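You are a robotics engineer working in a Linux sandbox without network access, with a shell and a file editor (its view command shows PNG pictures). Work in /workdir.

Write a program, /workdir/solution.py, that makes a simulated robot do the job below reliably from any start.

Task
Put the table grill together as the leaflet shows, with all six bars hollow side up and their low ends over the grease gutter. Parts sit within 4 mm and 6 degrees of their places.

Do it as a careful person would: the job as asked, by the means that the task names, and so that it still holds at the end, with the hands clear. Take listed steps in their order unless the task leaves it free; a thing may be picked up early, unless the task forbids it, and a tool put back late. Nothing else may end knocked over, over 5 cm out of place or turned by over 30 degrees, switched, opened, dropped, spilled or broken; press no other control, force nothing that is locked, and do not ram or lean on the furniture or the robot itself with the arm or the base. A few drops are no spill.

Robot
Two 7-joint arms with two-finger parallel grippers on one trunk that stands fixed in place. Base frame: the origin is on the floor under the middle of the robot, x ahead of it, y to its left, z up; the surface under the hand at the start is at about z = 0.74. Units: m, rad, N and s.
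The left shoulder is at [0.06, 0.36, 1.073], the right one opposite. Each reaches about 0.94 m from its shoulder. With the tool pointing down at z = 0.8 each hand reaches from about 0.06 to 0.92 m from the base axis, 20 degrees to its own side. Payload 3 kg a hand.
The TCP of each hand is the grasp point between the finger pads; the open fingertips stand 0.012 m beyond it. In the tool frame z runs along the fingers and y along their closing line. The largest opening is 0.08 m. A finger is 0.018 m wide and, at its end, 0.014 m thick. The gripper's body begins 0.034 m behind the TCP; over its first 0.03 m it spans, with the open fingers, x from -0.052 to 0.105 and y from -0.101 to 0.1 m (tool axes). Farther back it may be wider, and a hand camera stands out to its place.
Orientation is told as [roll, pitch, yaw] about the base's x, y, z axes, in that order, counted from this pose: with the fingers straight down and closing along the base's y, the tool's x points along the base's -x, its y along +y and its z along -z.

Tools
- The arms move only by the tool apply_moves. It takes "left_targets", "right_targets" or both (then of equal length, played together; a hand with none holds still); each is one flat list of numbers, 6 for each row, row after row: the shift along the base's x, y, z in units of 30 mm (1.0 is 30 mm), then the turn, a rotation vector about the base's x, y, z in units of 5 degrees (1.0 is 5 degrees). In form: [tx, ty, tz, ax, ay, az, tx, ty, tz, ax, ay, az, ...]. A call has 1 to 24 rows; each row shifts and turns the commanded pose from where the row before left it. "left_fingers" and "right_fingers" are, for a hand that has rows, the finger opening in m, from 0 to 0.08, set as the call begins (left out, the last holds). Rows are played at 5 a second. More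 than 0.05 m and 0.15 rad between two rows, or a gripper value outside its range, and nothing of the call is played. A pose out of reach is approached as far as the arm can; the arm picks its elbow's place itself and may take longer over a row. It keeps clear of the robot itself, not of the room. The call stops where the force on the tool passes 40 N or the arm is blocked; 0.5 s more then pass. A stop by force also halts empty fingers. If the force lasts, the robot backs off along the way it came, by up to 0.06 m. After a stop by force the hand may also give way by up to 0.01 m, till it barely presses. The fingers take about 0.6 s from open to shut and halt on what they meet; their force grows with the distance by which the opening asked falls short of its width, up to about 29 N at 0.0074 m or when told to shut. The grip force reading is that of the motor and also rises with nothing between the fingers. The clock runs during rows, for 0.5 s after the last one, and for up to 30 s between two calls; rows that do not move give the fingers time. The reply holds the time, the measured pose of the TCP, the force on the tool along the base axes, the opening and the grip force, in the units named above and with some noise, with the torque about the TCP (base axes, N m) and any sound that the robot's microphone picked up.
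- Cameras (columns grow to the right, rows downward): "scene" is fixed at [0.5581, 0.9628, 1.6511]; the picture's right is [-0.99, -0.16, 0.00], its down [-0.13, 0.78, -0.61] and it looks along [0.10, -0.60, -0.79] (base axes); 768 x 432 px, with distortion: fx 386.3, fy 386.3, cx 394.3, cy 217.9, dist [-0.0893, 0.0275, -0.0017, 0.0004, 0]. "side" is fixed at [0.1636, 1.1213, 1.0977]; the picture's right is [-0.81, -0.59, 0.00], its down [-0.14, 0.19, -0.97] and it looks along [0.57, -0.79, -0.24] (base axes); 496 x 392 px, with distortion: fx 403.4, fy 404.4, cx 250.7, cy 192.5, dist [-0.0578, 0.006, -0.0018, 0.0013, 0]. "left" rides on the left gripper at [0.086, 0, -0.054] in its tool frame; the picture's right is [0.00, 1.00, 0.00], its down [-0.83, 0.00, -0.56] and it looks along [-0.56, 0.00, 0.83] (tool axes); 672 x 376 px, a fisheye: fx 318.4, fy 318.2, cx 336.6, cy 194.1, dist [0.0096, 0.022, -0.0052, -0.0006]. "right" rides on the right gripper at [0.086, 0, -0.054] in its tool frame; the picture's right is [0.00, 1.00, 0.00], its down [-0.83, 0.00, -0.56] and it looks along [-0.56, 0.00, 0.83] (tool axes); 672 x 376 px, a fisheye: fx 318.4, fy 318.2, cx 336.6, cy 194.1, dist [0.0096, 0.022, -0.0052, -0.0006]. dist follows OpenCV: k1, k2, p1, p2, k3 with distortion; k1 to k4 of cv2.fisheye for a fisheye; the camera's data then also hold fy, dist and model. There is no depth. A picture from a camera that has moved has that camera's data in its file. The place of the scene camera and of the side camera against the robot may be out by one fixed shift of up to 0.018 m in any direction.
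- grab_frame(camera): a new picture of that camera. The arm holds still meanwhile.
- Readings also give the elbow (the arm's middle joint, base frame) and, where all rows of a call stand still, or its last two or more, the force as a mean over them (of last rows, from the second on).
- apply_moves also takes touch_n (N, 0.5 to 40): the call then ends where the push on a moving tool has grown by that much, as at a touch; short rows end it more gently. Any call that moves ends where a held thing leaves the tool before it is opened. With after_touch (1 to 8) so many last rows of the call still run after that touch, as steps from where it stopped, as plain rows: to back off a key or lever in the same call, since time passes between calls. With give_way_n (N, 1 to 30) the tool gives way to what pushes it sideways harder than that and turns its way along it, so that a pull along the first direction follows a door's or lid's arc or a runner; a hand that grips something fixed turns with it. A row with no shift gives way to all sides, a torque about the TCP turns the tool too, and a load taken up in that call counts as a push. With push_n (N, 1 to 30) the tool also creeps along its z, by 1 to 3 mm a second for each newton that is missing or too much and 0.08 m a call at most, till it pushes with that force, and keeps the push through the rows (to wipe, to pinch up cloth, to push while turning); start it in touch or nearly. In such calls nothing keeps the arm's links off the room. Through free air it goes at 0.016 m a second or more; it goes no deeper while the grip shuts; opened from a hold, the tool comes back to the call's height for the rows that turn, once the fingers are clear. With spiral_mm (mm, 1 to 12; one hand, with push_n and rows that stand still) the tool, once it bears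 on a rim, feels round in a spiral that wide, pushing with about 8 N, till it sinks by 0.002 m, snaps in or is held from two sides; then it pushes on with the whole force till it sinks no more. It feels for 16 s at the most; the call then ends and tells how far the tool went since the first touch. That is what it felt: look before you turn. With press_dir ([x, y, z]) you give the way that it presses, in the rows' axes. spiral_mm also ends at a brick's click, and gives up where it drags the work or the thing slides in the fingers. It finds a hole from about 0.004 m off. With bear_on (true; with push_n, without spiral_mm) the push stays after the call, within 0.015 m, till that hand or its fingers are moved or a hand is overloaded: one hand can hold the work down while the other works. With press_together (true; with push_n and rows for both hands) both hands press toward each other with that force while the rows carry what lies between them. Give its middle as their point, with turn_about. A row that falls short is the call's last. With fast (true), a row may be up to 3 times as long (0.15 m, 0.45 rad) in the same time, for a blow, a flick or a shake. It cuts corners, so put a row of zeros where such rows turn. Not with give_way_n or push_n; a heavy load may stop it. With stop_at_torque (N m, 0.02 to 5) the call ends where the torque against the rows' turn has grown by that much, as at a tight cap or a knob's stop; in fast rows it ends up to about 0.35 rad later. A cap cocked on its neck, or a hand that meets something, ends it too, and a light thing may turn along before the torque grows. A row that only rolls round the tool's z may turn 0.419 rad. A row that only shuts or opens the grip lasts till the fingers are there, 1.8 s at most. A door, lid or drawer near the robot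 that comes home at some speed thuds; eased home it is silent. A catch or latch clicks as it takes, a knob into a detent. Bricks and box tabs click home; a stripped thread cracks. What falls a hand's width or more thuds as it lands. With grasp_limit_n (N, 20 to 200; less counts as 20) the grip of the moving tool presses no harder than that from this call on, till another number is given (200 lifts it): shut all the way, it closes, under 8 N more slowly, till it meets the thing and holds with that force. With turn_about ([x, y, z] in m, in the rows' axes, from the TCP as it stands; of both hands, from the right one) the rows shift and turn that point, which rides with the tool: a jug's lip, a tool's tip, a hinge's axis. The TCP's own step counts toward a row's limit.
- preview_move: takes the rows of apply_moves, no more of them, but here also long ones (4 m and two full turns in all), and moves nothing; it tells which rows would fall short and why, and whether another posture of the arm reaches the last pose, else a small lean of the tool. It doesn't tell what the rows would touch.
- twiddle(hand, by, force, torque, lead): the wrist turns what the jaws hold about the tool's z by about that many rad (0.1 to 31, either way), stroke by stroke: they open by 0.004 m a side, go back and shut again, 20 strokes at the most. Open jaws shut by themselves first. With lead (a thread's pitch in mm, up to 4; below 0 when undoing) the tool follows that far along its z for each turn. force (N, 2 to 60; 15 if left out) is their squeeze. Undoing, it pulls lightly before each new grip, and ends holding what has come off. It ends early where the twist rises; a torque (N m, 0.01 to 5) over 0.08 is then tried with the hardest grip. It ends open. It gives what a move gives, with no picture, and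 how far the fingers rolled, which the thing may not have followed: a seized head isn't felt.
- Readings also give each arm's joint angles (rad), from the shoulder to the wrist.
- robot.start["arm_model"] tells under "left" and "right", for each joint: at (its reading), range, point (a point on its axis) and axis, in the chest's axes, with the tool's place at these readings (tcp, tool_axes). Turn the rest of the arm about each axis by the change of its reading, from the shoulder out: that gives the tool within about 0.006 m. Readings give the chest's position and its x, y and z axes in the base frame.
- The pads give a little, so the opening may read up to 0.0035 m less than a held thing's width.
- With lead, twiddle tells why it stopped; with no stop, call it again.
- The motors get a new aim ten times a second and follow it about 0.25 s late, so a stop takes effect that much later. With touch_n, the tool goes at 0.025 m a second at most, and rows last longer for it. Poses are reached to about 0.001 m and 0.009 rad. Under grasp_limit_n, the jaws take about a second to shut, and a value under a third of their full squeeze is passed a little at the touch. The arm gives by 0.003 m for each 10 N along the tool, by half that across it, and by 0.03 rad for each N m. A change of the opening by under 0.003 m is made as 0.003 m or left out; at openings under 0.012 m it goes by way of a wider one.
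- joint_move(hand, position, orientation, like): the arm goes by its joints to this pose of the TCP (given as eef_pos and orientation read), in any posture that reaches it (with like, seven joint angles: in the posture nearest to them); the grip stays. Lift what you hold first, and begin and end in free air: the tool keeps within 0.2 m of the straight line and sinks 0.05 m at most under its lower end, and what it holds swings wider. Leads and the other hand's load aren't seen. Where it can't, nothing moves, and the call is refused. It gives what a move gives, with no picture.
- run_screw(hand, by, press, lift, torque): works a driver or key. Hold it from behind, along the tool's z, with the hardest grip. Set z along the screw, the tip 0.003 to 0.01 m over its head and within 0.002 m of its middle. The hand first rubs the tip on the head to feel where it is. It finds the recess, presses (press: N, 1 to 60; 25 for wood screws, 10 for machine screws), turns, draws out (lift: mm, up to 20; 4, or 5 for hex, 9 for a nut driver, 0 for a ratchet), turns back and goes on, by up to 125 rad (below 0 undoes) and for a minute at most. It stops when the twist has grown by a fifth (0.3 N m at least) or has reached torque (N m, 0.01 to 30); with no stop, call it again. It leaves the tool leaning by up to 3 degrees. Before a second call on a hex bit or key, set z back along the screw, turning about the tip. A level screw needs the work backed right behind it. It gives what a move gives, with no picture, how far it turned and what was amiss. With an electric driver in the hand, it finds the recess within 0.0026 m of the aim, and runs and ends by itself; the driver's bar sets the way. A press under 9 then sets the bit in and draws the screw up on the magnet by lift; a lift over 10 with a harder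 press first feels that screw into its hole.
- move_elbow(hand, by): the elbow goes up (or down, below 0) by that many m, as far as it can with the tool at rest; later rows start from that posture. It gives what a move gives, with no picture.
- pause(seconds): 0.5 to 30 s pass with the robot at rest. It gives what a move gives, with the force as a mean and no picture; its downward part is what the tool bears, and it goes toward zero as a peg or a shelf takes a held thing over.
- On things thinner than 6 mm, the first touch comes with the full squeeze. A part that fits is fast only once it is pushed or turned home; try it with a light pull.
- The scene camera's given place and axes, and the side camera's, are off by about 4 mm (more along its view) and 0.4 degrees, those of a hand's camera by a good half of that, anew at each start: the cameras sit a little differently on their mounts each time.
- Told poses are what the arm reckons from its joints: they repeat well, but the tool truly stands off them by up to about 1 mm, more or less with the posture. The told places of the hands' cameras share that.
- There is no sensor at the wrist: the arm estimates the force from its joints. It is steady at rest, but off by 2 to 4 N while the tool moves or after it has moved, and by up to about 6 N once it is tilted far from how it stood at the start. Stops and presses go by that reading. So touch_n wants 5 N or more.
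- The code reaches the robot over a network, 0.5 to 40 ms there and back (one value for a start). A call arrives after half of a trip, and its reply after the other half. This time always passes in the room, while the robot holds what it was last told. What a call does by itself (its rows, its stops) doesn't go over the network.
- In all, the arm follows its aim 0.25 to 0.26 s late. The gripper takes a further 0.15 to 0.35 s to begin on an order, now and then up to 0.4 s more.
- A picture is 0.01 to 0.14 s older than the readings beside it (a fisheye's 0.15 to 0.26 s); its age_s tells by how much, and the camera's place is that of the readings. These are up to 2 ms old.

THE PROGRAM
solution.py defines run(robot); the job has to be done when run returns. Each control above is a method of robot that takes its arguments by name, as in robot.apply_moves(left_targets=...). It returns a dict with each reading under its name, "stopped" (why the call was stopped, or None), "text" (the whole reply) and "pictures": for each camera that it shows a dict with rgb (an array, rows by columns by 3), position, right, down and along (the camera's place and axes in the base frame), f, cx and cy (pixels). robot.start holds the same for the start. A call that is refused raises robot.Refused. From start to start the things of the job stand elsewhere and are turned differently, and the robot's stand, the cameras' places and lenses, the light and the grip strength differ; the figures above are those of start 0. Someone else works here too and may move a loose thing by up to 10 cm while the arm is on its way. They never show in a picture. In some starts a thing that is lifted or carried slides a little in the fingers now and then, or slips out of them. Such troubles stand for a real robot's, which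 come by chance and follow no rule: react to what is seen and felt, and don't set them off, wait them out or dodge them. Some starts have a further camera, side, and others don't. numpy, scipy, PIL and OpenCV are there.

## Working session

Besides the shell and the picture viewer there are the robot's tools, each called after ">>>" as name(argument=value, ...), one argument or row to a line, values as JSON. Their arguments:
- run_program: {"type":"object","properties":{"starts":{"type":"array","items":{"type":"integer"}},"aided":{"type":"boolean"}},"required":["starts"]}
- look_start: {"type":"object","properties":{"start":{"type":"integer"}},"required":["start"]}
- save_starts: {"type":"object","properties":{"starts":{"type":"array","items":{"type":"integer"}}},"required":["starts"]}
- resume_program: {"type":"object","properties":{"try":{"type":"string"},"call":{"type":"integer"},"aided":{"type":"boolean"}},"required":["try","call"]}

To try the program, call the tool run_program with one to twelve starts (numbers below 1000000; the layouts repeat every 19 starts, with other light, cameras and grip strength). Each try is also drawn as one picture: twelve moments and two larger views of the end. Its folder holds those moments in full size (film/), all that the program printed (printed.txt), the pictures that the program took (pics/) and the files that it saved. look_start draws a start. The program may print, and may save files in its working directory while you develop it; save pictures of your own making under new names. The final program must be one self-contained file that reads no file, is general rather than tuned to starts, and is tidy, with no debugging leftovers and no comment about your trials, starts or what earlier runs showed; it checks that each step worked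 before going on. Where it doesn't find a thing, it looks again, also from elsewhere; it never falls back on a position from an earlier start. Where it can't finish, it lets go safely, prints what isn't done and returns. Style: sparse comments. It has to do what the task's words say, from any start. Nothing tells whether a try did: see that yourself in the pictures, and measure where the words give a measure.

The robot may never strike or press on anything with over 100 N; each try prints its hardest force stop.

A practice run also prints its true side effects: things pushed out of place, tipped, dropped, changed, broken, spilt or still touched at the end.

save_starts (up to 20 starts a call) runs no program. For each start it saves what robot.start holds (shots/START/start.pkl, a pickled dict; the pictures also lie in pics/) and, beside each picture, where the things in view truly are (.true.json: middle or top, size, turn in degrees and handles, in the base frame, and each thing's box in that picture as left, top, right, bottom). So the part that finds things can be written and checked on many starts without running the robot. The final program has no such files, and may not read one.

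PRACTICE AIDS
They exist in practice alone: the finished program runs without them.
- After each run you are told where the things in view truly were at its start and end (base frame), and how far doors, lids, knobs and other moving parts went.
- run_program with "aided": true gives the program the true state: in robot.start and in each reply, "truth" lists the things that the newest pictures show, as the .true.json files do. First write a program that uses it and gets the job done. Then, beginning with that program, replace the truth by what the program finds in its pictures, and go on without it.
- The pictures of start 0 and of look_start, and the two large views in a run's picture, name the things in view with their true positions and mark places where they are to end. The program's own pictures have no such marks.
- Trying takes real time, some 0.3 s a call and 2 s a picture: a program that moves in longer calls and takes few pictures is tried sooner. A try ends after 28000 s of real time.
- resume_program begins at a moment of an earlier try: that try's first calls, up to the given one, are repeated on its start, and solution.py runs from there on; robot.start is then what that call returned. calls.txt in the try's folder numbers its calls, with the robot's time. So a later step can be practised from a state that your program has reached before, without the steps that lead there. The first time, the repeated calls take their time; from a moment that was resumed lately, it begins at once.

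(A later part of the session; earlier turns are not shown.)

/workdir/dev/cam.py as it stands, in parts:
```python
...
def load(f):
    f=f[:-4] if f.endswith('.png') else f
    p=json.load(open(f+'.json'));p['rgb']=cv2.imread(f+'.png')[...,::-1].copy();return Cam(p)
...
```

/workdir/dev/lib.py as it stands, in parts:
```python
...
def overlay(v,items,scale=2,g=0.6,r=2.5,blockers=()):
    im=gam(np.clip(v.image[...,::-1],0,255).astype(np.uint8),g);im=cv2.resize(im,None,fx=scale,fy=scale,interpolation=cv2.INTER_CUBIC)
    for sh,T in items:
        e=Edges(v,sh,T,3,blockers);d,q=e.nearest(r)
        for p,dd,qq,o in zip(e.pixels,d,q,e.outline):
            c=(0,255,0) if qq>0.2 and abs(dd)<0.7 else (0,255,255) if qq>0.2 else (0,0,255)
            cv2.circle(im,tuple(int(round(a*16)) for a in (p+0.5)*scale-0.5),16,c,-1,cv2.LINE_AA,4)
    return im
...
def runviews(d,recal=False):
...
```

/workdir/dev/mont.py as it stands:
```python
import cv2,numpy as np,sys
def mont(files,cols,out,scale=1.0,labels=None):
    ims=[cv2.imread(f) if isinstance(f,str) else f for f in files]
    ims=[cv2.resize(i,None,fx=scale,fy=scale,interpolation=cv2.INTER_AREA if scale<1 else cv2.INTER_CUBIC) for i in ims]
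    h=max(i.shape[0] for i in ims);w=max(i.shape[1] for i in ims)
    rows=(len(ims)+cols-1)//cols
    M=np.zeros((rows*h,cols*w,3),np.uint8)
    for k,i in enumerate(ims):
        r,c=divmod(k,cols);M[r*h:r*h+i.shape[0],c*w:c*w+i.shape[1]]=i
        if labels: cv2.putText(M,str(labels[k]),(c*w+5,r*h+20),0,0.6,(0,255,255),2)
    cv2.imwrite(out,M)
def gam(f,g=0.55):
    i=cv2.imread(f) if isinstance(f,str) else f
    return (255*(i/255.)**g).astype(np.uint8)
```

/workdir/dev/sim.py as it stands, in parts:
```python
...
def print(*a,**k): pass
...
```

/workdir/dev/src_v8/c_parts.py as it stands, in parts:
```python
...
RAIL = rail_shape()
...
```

>>> run_program(
  starts=[160,161,166,168,169,170,171,172,176,177],
  aided=true,
)

```text
start 160: the program ran to its end; ended at 302 s after 137 calls; force stops 0; side effects: none; picture: runs/091_start160/film.png
truly, at the start (base frame, m): table brazier middle [0.781, 0.201, 0.789], turned 0.0 degrees; coal pan middle [0.662, 0.708, 0.754], turned -67.0 degrees; grease gutter middle [0.711, 0.34, 0.75], turned -4.0 degrees; notched rail middle [0.785, 0.512, 0.771], turned 4.0 degrees; notched rail middle [0.788, 0.462, 0.771], turned 4.0 degrees; grill bar middle [0.639, -0.035, 0.769], turned -56.0 degrees; grill bar middle [0.661, -0.068, 0.769], turned -56.0 degrees; grill bar middle [0.683, -0.102, 0.769], turned -56.0 degrees; grill bar middle [0.706, -0.135, 0.769], turned -56.0 degrees; grill bar middle [0.728, -0.168, 0.769], turned -56.0 degrees; grill bar middle [0.75, -0.202, 0.769], turned -56.0 degrees; notched block middle [0.695, -0.118, 0.754], turned -56.0 degrees; slotted block middle [0.786, 0.487, 0.752], turned -86.0 degrees
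truly, at the end (base frame, m): table brazier middle [0.728, 0.144, 0.789], turned -1.0 degrees; coal pan middle [0.728, 0.163, 0.778], turned 0.0 degrees; grease gutter middle [0.711, 0.34, 0.75], turned -4.0 degrees; notched rail middle [0.728, 0.102, 0.823], turned 0.0 degrees; notched rail middle [0.729, 0.222, 0.831], turned -1.0 degrees; grill bar middle [0.639, -0.035, 0.769], turned -56.0 degrees; grill bar middle [0.661, -0.068, 0.769], turned -56.0 degrees; grill bar middle [0.683, -0.102, 0.769], turned -56.0 degrees; grill bar middle [0.706, -0.135, 0.769], turned -56.0 degrees; grill bar middle [0.728, -0.168, 0.769], turned -56.0 degrees; grill bar middle [0.75, -0.202, 0.769], turned -56.0 degrees
Trying again: the coal pan is no longer where it was.
dropped 1 h102 y3
Trying again: the rail has left the fingers.
found gap 18 z25 None [0, 0]
Stopping: enough.
GRADE coal 1x 1.2 rail 2x 0.5 gutt 1x 283.8 bar 6x 359.7
Not in place: 1 x gutter, 6 x bar
real 431 cpu 61

start 161: the program ran to its end; ended at 311 s after 145 calls; force stops 0; side effects: none; picture: runs/091_start161/film.png
truly, at the start (base frame, m): table brazier middle [0.813, 0.06, 0.789], turned -85.0 degrees; coal pan middle [0.749, 0.505, 0.754], turned 57.0 degrees; grease gutter middle [0.623, 0.169, 0.75], turned -86.0 degrees; notched rail middle [0.821, 0.329, 0.771], turned 6.0 degrees; notched rail middle [0.827, 0.279, 0.771], turned 6.0 degrees; grill bar middle [0.742, -0.182, 0.769], turned -95.0 degrees; grill bar middle [0.738, -0.222, 0.769], turned -95.0 degrees; grill bar middle [0.734, -0.262, 0.769], turned -95.0 degrees; grill bar middle [0.731, -0.301, 0.769], turned -95.0 degrees; grill bar middle [0.727, -0.341, 0.769], turned -95.0 degrees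; grill bar middle [0.724, -0.381, 0.769], turned -95.0 degrees; notched block middle [0.733, -0.281, 0.754], turned -95.0 degrees; slotted block middle [0.824, 0.304, 0.752], turned -84.0 degrees
truly, at the end (base frame, m): table brazier middle [0.695, 0.062, 0.789], turned -85.0 degrees; coal pan middle [0.712, 0.063, 0.778], turned 96.0 degrees; grease gutter middle [0.603, 0.309, 0.75], turned -90.0 degrees; notched rail middle [0.772, 0.07, 0.831], turned -85.0 degrees; notched rail middle [0.654, 0.059, 0.823], turned -85.0 degrees; grill bar middle [0.742, -0.182, 0.769], turned -95.0 degrees; grill bar middle [0.738, -0.222, 0.769], turned -95.0 degrees; grill bar middle [0.734, -0.262, 0.769], turned -95.0 degrees; grill bar middle [0.731, -0.301, 0.769], turned -95.0 degrees; grill bar middle [0.727, -0.341, 0.769], turned -95.0 degrees; grill bar middle [0.724, -0.381, 0.769], turned -95.0 degrees
dropped 2 h55 y-9
Trying again: the rail has left the fingers.
found gap 18 z24 None [0, 0]
Stopping: enough.
GRADE coal 1x 1.3 rail 2x 1.2 gutt 1x 261.2 bar 6x 362.5
Not in place: 1 x gutter, 6 x bar
real 439 cpu 52

start 166: the program ran to its end; ended at 248 s after 117 calls; force stops 0; side effects: none; picture: runs/091_start166/film.png
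truly, at the start (base frame, m): table brazier middle [0.743, 0.167, 0.789], turned -95.0 degrees; coal pan middle [0.788, 0.637, 0.754], turned 116.0 degrees; grease gutter middle [0.569, 0.191, 0.75], turned -93.0 degrees; notched rail middle [0.69, 0.423, 0.771], turned 2.0 degrees; notched rail middle [0.691, 0.373, 0.771], turned 2.0 degrees; grill bar middle [0.701, -0.059, 0.769], turned -112.0 degrees; grill bar middle [0.687, -0.096, 0.769], turned -112.0 degrees; grill bar middle [0.672, -0.133, 0.769], turned -112.0 degrees; grill bar middle [0.657, -0.171, 0.769], turned -112.0 degrees; grill bar middle [0.642, -0.208, 0.769], turned -112.0 degrees; grill bar middle [0.628, -0.245, 0.769], turned -112.0 degrees; notched block middle [0.664, -0.152, 0.754], turned -112.0 degrees; slotted block middle [0.691, 0.398, 0.752], turned -88.0 degrees
truly, at the end (base frame, m): table brazier middle [0.743, 0.167, 0.789], turned -95.0 degrees; coal pan middle [0.761, 0.166, 0.778], turned 85.0 degrees; grease gutter middle [0.569, 0.191, 0.75], turned -93.0 degrees; notched rail middle [0.702, 0.172, 0.823], turned -95.0 degrees; notched rail middle [0.82, 0.16, 0.831], turned -95.0 degrees; grill bar middle [0.701, -0.059, 0.769], turned -112.0 degrees; grill bar middle [0.687, -0.096, 0.769], turned -112.0 degrees; grill bar middle [0.672, -0.133, 0.769], turned -112.0 degrees; grill bar middle [0.657, -0.171, 0.769], turned -112.0 degrees; grill bar middle [0.642, -0.208, 0.769], turned -112.0 degrees; grill bar middle [0.628, -0.245, 0.769], turned -112.0 degrees; slotted block middle [0.689, 0.4, 0.752], turned -88.0 degrees
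dropped 1 h118 y10
Trying again: the rail has left the fingers.
found gap 51 z12 None [0, 47]
Stopping: enough.
GRADE coal 1x 0.8 rail 2x 1.5 gutt 1x 110.4 bar 6x 349.5
Not in place: 1 x gutter, 6 x bar
real 374 cpu 44

start 168: the program ran to its end; ended at 372 s after 168 calls; force stops 0; side effects: none; picture: runs/091_start168/film.png
truly, at the start (base frame, m): table brazier middle [0.809, 0.235, 0.789], turned -87.0 degrees; coal pan middle [0.776, 0.673, 0.754], turned -128.0 degrees; grease gutter middle [0.628, 0.2, 0.75], turned 113.0 degrees; notched rail middle [0.756, 0.506, 0.771], turned -6.0 degrees; notched rail middle [0.751, 0.456, 0.771], turned -6.0 degrees; grill bar middle [0.694, 0.019, 0.769], turned -90.0 degrees; grill bar middle [0.694, -0.021, 0.769], turned -90.0 degrees; grill bar middle [0.694, -0.061, 0.769], turned -90.0 degrees; grill bar middle [0.694, -0.101, 0.769], turned -90.0 degrees; grill bar middle [0.694, -0.141, 0.769], turned -90.0 degrees; grill bar middle [0.694, -0.181, 0.769], turned -90.0 degrees; notched block middle [0.694, -0.081, 0.754], turned -90.0 degrees; slotted block middle [0.754, 0.481, 0.752], turned -96.0 degrees
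truly, at the end (base frame, m): table brazier middle [0.611, 0.254, 0.789], turned -87.0 degrees; coal pan middle [0.629, 0.255, 0.778], turned -88.0 degrees; grease gutter middle [0.597, 0.6, 0.75], turned 91.0 degrees; notched rail middle [0.689, 0.257, 0.831], turned -87.0 degrees; notched rail middle [0.749, 0.41, 0.743], turned -5.0 degrees; grill bar middle [0.694, 0.019, 0.769], turned -90.0 degrees; grill bar middle [0.694, -0.021, 0.769], turned -90.0 degrees; grill bar middle [0.694, -0.061, 0.769], turned -90.0 degrees; grill bar middle [0.694, -0.101, 0.769], turned -90.0 degrees; grill bar middle [0.694, -0.141, 0.769], turned -90.0 degrees; grill bar middle [0.694, -0.181, 0.769], turned -90.0 degrees
Trying again: the coal pan is no longer where it was.
dropped 1 h51 y15
Trying again: the rail has left the fingers.
found flat z0 None [0, 90]
Trying again: the left hand met something.
found gap 18 z11 None [0, 90]
Stopping: no arm can take a rail to its place.
GRADE coal 1x 0.6 rail 2x 185.8 gutt 1x 360.9 bar 6x 361.3
Not in place: 1 x rail, 1 x gutter, 6 x bar
real 496 cpu 65

start 169: the program ran to its end; ended at 368 s after 164 calls; force stops 0; side effects: none; picture: runs/091_start169/film.png
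truly, at the start (base frame, m): table brazier middle [0.769, 0.052, 0.789], turned -92.0 degrees; coal pan middle [0.765, 0.523, 0.754], turned 100.0 degrees; grease gutter middle [0.581, 0.12, 0.75], turned 95.0 degrees; notched rail middle [0.803, 0.313, 0.771], turned 3.0 degrees; notched rail middle [0.805, 0.263, 0.771], turned 3.0 degrees; grill bar middle [0.758, -0.184, 0.769], turned -98.0 degrees; grill bar middle [0.753, -0.224, 0.769], turned -98.0 degrees; grill bar middle [0.747, -0.263, 0.769], turned -98.0 degrees; grill bar middle [0.742, -0.303, 0.769], turned -98.0 degrees; grill bar middle [0.737, -0.343, 0.769], turned -98.0 degrees; grill bar middle [0.731, -0.382, 0.769], turned -98.0 degrees; notched block middle [0.745, -0.283, 0.754], turned -98.0 degrees; slotted block middle [0.804, 0.288, 0.752], turned -87.0 degrees
truly, at the end (base frame, m): table brazier middle [0.671, 0.049, 0.789], turned -93.0 degrees; coal pan middle [0.689, 0.049, 0.778], turned 88.0 degrees; grease gutter middle [0.61, 0.338, 0.75], turned 90.0 degrees; notched rail middle [0.803, 0.294, 0.767], turned 2.0 degrees; notched rail middle [0.63, 0.05, 0.823], turned -93.0 degrees; grill bar middle [0.758, -0.184, 0.769], turned -98.0 degrees; grill bar middle [0.753, -0.224, 0.769], turned -98.0 degrees; grill bar middle [0.747, -0.263, 0.769], turned -98.0 degrees; grill bar middle [0.742, -0.303, 0.769], turned -98.0 degrees; grill bar middle [0.737, -0.343, 0.769], turned -98.0 degrees; grill bar middle [0.731, -0.382, 0.769], turned -98.0 degrees
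dropped 2 h57 y-9
Trying again: the rail has left the fingers.
found gap 18 z11 None [90, 0]
Trying again: the rail stand is no longer where it was.
Stopping: the rail stand could not be found.
GRADE coal 1x 1.0 rail 2x 262.4 gutt 1x 291.6 bar 6x 354.3
Not in place: 1 x rail, 1 x gutter, 6 x bar
real 513 cpu 67

start 170: the program ran to its end; ended at 603 s after 267 calls; force stops 0; side effects: none; picture: runs/091_start170/film.png
truly, at the start (base frame, m): table brazier middle [0.813, 0.073, 0.789], turned -102.0 degrees; coal pan middle [0.852, 0.469, 0.754], turned 21.0 degrees; grease gutter middle [0.639, 0.054, 0.75], turned 83.0 degrees; notched rail middle [0.74, 0.34, 0.771], turned 0.0 degrees; notched rail middle [0.74, 0.29, 0.771], turned 0.0 degrees; grill bar middle [0.806, -0.187, 0.769], turned -116.0 degrees; grill bar middle [0.789, -0.223, 0.769], turned -116.0 degrees; grill bar middle [0.771, -0.259, 0.769], turned -116.0 degrees; grill bar middle [0.753, -0.295, 0.769], turned -116.0 degrees; grill bar middle [0.736, -0.331, 0.769], turned -116.0 degrees; grill bar middle [0.718, -0.366, 0.769], turned -116.0 degrees; notched block middle [0.762, -0.277, 0.754], turned -116.0 degrees
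truly, at the end (base frame, m): table brazier middle [0.676, 0.041, 0.789], turned -101.0 degrees; coal pan middle [0.694, 0.037, 0.778], turned 79.0 degrees; grease gutter middle [0.59, -0.247, 0.75], turned 90.0 degrees; notched rail middle [0.753, 0.027, 0.831], turned -101.0 degrees; notched rail middle [0.635, 0.049, 0.823], turned -101.0 degrees; grill bar middle [0.806, -0.187, 0.769], turned -116.0 degrees; grill bar middle [0.789, -0.223, 0.769], turned -116.0 degrees; grill bar middle [0.771, -0.259, 0.769], turned -116.0 degrees; grill bar middle [0.753, -0.295, 0.769], turned -116.0 degrees; grill bar middle [0.736, -0.331, 0.769], turned -116.0 degrees; grill bar middle [0.718, -0.366, 0.769], turned -116.0 degrees
Trying again: the coal pan has left the fingers.
Trying again: the coal pan is no longer where it was.
dropped 2 h58 y22
Trying again: the rail has left the fingers.
found gap 18 z10 None [90, 0]
Trying again: the rail has left the fingers.
found flat z0 None [90, 0]
found flat z0 None [90, 0]
Stopping: enough.
GRADE coal 1x 0.8 rail 2x 1.3 gutt 1x 309.3 bar 6x 331.3
Not in place: 1 x gutter, 6 x bar
real 752 cpu 103

start 171: the program ran to its end; ended at 245 s after 114 calls; force stops 0; side effects: none; picture: runs/091_start171/film.png
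truly, at the start (base frame, m): table brazier middle [0.767, 0.216, 0.789], turned -84.0 degrees; coal pan middle [0.732, 0.678, 0.754], turned 143.0 degrees; grease gutter middle [0.57, 0.243, 0.75], turned -99.0 degrees; notched rail middle [0.802, 0.503, 0.771], turned 9.0 degrees; notched rail middle [0.81, 0.454, 0.771], turned 9.0 degrees; grill bar middle [0.696, -0.001, 0.769], turned -88.0 degrees; grill bar middle [0.697, -0.041, 0.769], turned -88.0 degrees; grill bar middle [0.698, -0.081, 0.769], turned -88.0 degrees; grill bar middle [0.699, -0.121, 0.769], turned -88.0 degrees; grill bar middle [0.701, -0.161, 0.769], turned -88.0 degrees; grill bar middle [0.702, -0.201, 0.769], turned -88.0 degrees; notched block middle [0.699, -0.101, 0.754], turned -88.0 degrees
truly, at the end (base frame, m): table brazier middle [0.767, 0.216, 0.789], turned -84.0 degrees; coal pan middle [0.785, 0.218, 0.778], turned 96.0 degrees; grease gutter middle [0.57, 0.243, 0.75], turned -99.0 degrees; notched rail middle [0.844, 0.224, 0.831], turned -84.0 degrees; notched rail middle [0.726, 0.212, 0.823], turned -84.0 degrees; grill bar middle [0.696, -0.001, 0.769], turned -88.0 degrees; grill bar middle [0.697, -0.041, 0.769], turned -88.0 degrees; grill bar middle [0.698, -0.081, 0.769], turned -88.0 degrees; grill bar middle [0.699, -0.121, 0.769], turned -88.0 degrees; grill bar middle [0.701, -0.161, 0.769], turned -88.0 degrees; grill bar middle [0.702, -0.201, 0.769], turned -88.0 degrees
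dropped 1 h75 y15
Trying again: the rail has left the fingers.
found gap 18 z25 None [0, 0]
Stopping: enough.
GRADE coal 1x 0.6 rail 2x 0.8 gutt 1x 134.1 bar 6x 346.3
Not in place: 1 x gutter, 6 x bar
real 347 cpu 44

start 172: the program ran to its end; ended at 455 s after 205 calls; force stops 0; side effects: none; picture: runs/091_start172/film.png
truly, at the start (base frame, m): table brazier middle [0.752, 0.23, 0.789], turned -174.0 degrees; coal pan middle [0.796, 0.633, 0.754], turned -105.0 degrees; grease gutter middle [0.732, 0.046, 0.75], turned -179.0 degrees; notched rail middle [0.737, 0.452, 0.771], turned 1.0 degrees; notched rail middle [0.738, 0.402, 0.771], turned 1.0 degrees; grill bar middle [0.83, -0.066, 0.769], turned -88.0 degrees; grill bar middle [0.831, -0.106, 0.769], turned -88.0 degrees; grill bar middle [0.832, -0.146, 0.769], turned -88.0 degrees; grill bar middle [0.833, -0.186, 0.769], turned -88.0 degrees; grill bar middle [0.834, -0.226, 0.769], turned -88.0 degrees; grill bar middle [0.836, -0.266, 0.769], turned -88.0 degrees; notched block middle [0.833, -0.166, 0.754], turned -88.0 degrees; slotted block middle [0.737, 0.427, 0.752], turned -89.0 degrees
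truly, at the end (base frame, m): table brazier middle [0.676, 0.154, 0.789], turned -174.0 degrees; coal pan middle [0.678, 0.136, 0.778], turned -174.0 degrees; grease gutter middle [0.651, -0.146, 0.75], turned 90.0 degrees; notched rail middle [0.738, 0.418, 0.767], turned 1.0 degrees; notched rail middle [0.738, 0.399, 0.771], turned 1.0 degrees; grill bar middle [0.83, -0.066, 0.769], turned -88.0 degrees; grill bar middle [0.831, -0.106, 0.769], turned -88.0 degrees; grill bar middle [0.832, -0.146, 0.769], turned -88.0 degrees; grill bar middle [0.833, -0.186, 0.769], turned -88.0 degrees; grill bar middle [0.834, -0.226, 0.769], turned -88.0 degrees; grill bar middle [0.836, -0.266, 0.769], turned -88.0 degrees
Trying again: the gutter is no longer where it was.
dropped 2 h81 y-18
Trying again: the rail has left the fingers.
Stopping: the rail could not be found.
GRADE coal 1x 0.6 rail 2x 238.6 gutt 1x 385.7 bar 6x 436.8
Not in place: 2 x rail, 1 x gutter, 6 x bar
real 574 cpu 112

start 176: the program ran to its end; ended at 403 s after 193 calls; force stops 0; side effects: none; picture: runs/091_start176/film.png
truly, at the start (base frame, m): table brazier middle [0.843, 0.012, 0.789], turned -92.0 degrees; coal pan middle [0.84, 0.482, 0.754], turned 8.0 degrees; grease gutter middle [0.638, 0.007, 0.75], turned 84.0 degrees; notched rail middle [0.794, 0.298, 0.771], turned 8.0 degrees; notched rail middle [0.8, 0.249, 0.771], turned 8.0 degrees; grill bar middle [0.786, -0.204, 0.769], turned -89.0 degrees; grill bar middle [0.786, -0.244, 0.769], turned -89.0 degrees; grill bar middle [0.787, -0.284, 0.769], turned -89.0 degrees; grill bar middle [0.788, -0.324, 0.769], turned -89.0 degrees; grill bar middle [0.789, -0.364, 0.769], turned -89.0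 degrees; grill bar middle [0.79, -0.404, 0.769], turned -89.0 degrees; slotted block middle [0.797, 0.273, 0.752], turned -82.0 degrees; notched block middle [0.788, -0.304, 0.754], turned -89.0 degrees
truly, at the end (base frame, m): table brazier middle [0.665, 0.053, 0.789], turned -92.0 degrees; coal pan middle [0.683, 0.052, 0.778], turned 89.0 degrees; grease gutter middle [0.662, -0.255, 0.75], turned 90.0 degrees; notched rail middle [0.623, 0.055, 0.823], turned -92.0 degrees; notched rail middle [0.743, 0.051, 0.831], turned 88.0 degrees; grill bar middle [0.786, -0.204, 0.769], turned -89.0 degrees; grill bar middle [0.786, -0.244, 0.769], turned -89.0 degrees; grill bar middle [0.787, -0.284, 0.769], turned -89.0 degrees; grill bar middle [0.788, -0.324, 0.769], turned -89.0 degrees; grill bar middle [0.789, -0.364, 0.769], turned -89.0 degrees; grill bar middle [0.79, -0.404, 0.769], turned -89.0 degrees
dropped 1 h33 y-8
Trying again: the rail did not go home.
found gap 18 z9 None [0, 0]
Stopping: enough.
GRADE coal 1x 0.7 rail 2x 0.6 gutt 1x 325.6 bar 6x 394.4
Not in place: 1 x gutter, 6 x bar
real 553 cpu 54

start 177: the program ran to its end; ended at 326 s after 152 calls; force stops 0; side effects: none; picture: runs/091_start177/film.png
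truly, at the start (base frame, m): table brazier middle [0.789, 0.171, 0.789], turned -89.0 degrees; coal pan middle [0.681, 0.626, 0.754], turned -92.0 degrees; grease gutter middle [0.622, 0.167, 0.75], turned -78.0 degrees; notched rail middle [0.708, 0.441, 0.771], turned 5.0 degrees; notched rail middle [0.712, 0.391, 0.771], turned 5.0 degrees; grill bar middle [0.665, -0.055, 0.769], turned -78.0 degrees; grill bar middle [0.673, -0.095, 0.769], turned -78.0 degrees; grill bar middle [0.682, -0.134, 0.769], turned -78.0 degrees; grill bar middle [0.69, -0.173, 0.769], turned -78.0 degrees; grill bar middle [0.698, -0.212, 0.769], turned -78.0 degrees; grill bar middle [0.707, -0.251, 0.769], turned -78.0 degrees; notched block middle [0.686, -0.153, 0.754], turned -78.0 degrees; slotted block middle [0.71, 0.416, 0.752], turned -85.0 degrees
truly, at the end (base frame, m): table brazier middle [0.61, 0.172, 0.789], turned -89.0 degrees; coal pan middle [0.628, 0.173, 0.778], turned -88.0 degrees; grease gutter middle [0.771, 0.618, 0.75], turned -90.0 degrees; notched rail middle [0.568, 0.171, 0.823], turned -89.0 degrees; notched rail middle [0.688, 0.175, 0.831], turned -89.0 degrees; grill bar middle [0.665, -0.055, 0.769], turned -78.0 degrees; grill bar middle [0.673, -0.095, 0.769], turned -78.0 degrees; grill bar middle [0.682, -0.134, 0.769], turned -78.0 degrees; grill bar middle [0.69, -0.173, 0.769], turned -78.0 degrees; grill bar middle [0.698, -0.212, 0.769], turned -78.0 degrees; grill bar middle [0.707, -0.251, 0.769], turned -78.0 degrees
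dropped 1 h46 y-13
Trying again: the rail has left the fingers.
found gap 18 z24 None [0, 0]
Stopping: enough.
GRADE coal 1x 0.8 rail 2x 0.9 gutt 1x 512.8 bar 6x 353.4
Not in place: 1 x gutter, 6 x bar
real 450 cpu 48
```

```bash
cd /workdir/dev; cat > t55.py <<'P'
from lib import *
ims=[]
for run,which in (('091_start168',1),('091_start169',0),('091_start170',0),('091_start172',0)):
    d='../runs/'+run;V=runviews(run);snaps=json.load(open(d+'/snaps.json'));fits=json.load(open(d+'/fits.json'))
    ev=[i for i,s in enumerate(snaps[:-1]) if any(s['things'][k]['lost'] and s['things'][k]['seat'] for k in (4,5))]
    i=ev[min(which,len(ev)-1)];s,n=snaps[i],snaps[i+1];k=[k for k in (4,5) if s['things'][k]['lost']][0]
    t=n['things'][k];print(run,ev,s['view'],n['view'],np.array(t['seat'])[:3,3].round(3),t['carrier'])
    v=V[n['view']-1] if not t['lost'] else V[s['view']+1]
    ims.append(overlay(v,[(RAIL,np.array(t['seat']))] if not t['lost'] else [],1.3,0.8))
mont(ims,2,'m1.png')
P
OMP_NUM_THREADS=1 python3 t55.py; grep -B12 'met something' ../runs/091_start168/trace.txt | cut -c1-170 | grep -v 'fit rail'
```

```text
091_start168 [24, 29] 50 53 [0.703 0.288 0.751] None
091_start169 [17] 29 32 [0.805 0.262 0.751] None
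091_start170 [23, 26, 34] 51 54 [0.74  0.289 0.75 ] None
091_start172 [20] 34 77 [0.738 0.438 0.831] None
     fit flat+ v [46] d [0.6 0.9 1.4] [-4.2  0.3  0. ] sup 0.93 n 169 m 1.86
     fit flat+ v [46] d [-0.6 -1.1  1. ] [ 1.5 -0.2  0.1] sup 0.50 n 161 m 0.81
arrange  call 141 t 431 cpu 54 q [ 0.   0.8 -0.2  1.2  0.1  1.5 -0.1] [ 0.  -0.5 -0.5  2.5 -0.2  1.1 -0.3]
draw_out rail left [34.2 -1.1 20.8] [-151.2  -40.5  -62.6] [117.2 -39.6   0. ] [0. 0. 0.] call 141 t 433 cpu 56 q [ 0.   0.8 -0.2  1.2  0.1  1.5 -0.1] [ 0.  -0.5 -0.5  2.
       play 143 left ok None miss [-0.1  0.4 -0.9] [0.2 0.1 0.1] F [1.1 0.1 0.1] w 12.2
     fit flat+ v [47] d [-2.8  0.1 -0.9] [ 0.   0.  -0.1] sup 0.96 n 180 m 1.91
     fit gutter+ v [47] d [-0.6  0.6  0. ] [ 0.  -0.   0.5] sup 0.90 n 204 m 1.89
       stopped 146 stopped in row 11 (left hand): the force on the tool changed by as much as was asked; the commanded pose now lies on the row's line, as far along as th
       play 146 left STOP 7.0 miss [ 28.9  -0.2 -29.1] [ 0.  -0.4  0.2] F [0.7 2.5 2.7] w 12.2
       stopped 147 stopped in row 2 (left hand): the force on the tool changed by as much as was asked; the commanded pose now lies on the row's line, as far along as the
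       play 147 left STOP 7.0 miss [ 28.3  -0.2 -29.7] [-0.1 -0.7  0.3] F [1.9 3.6 6.1] w 12.2
!! Trouble the left hand met something
```

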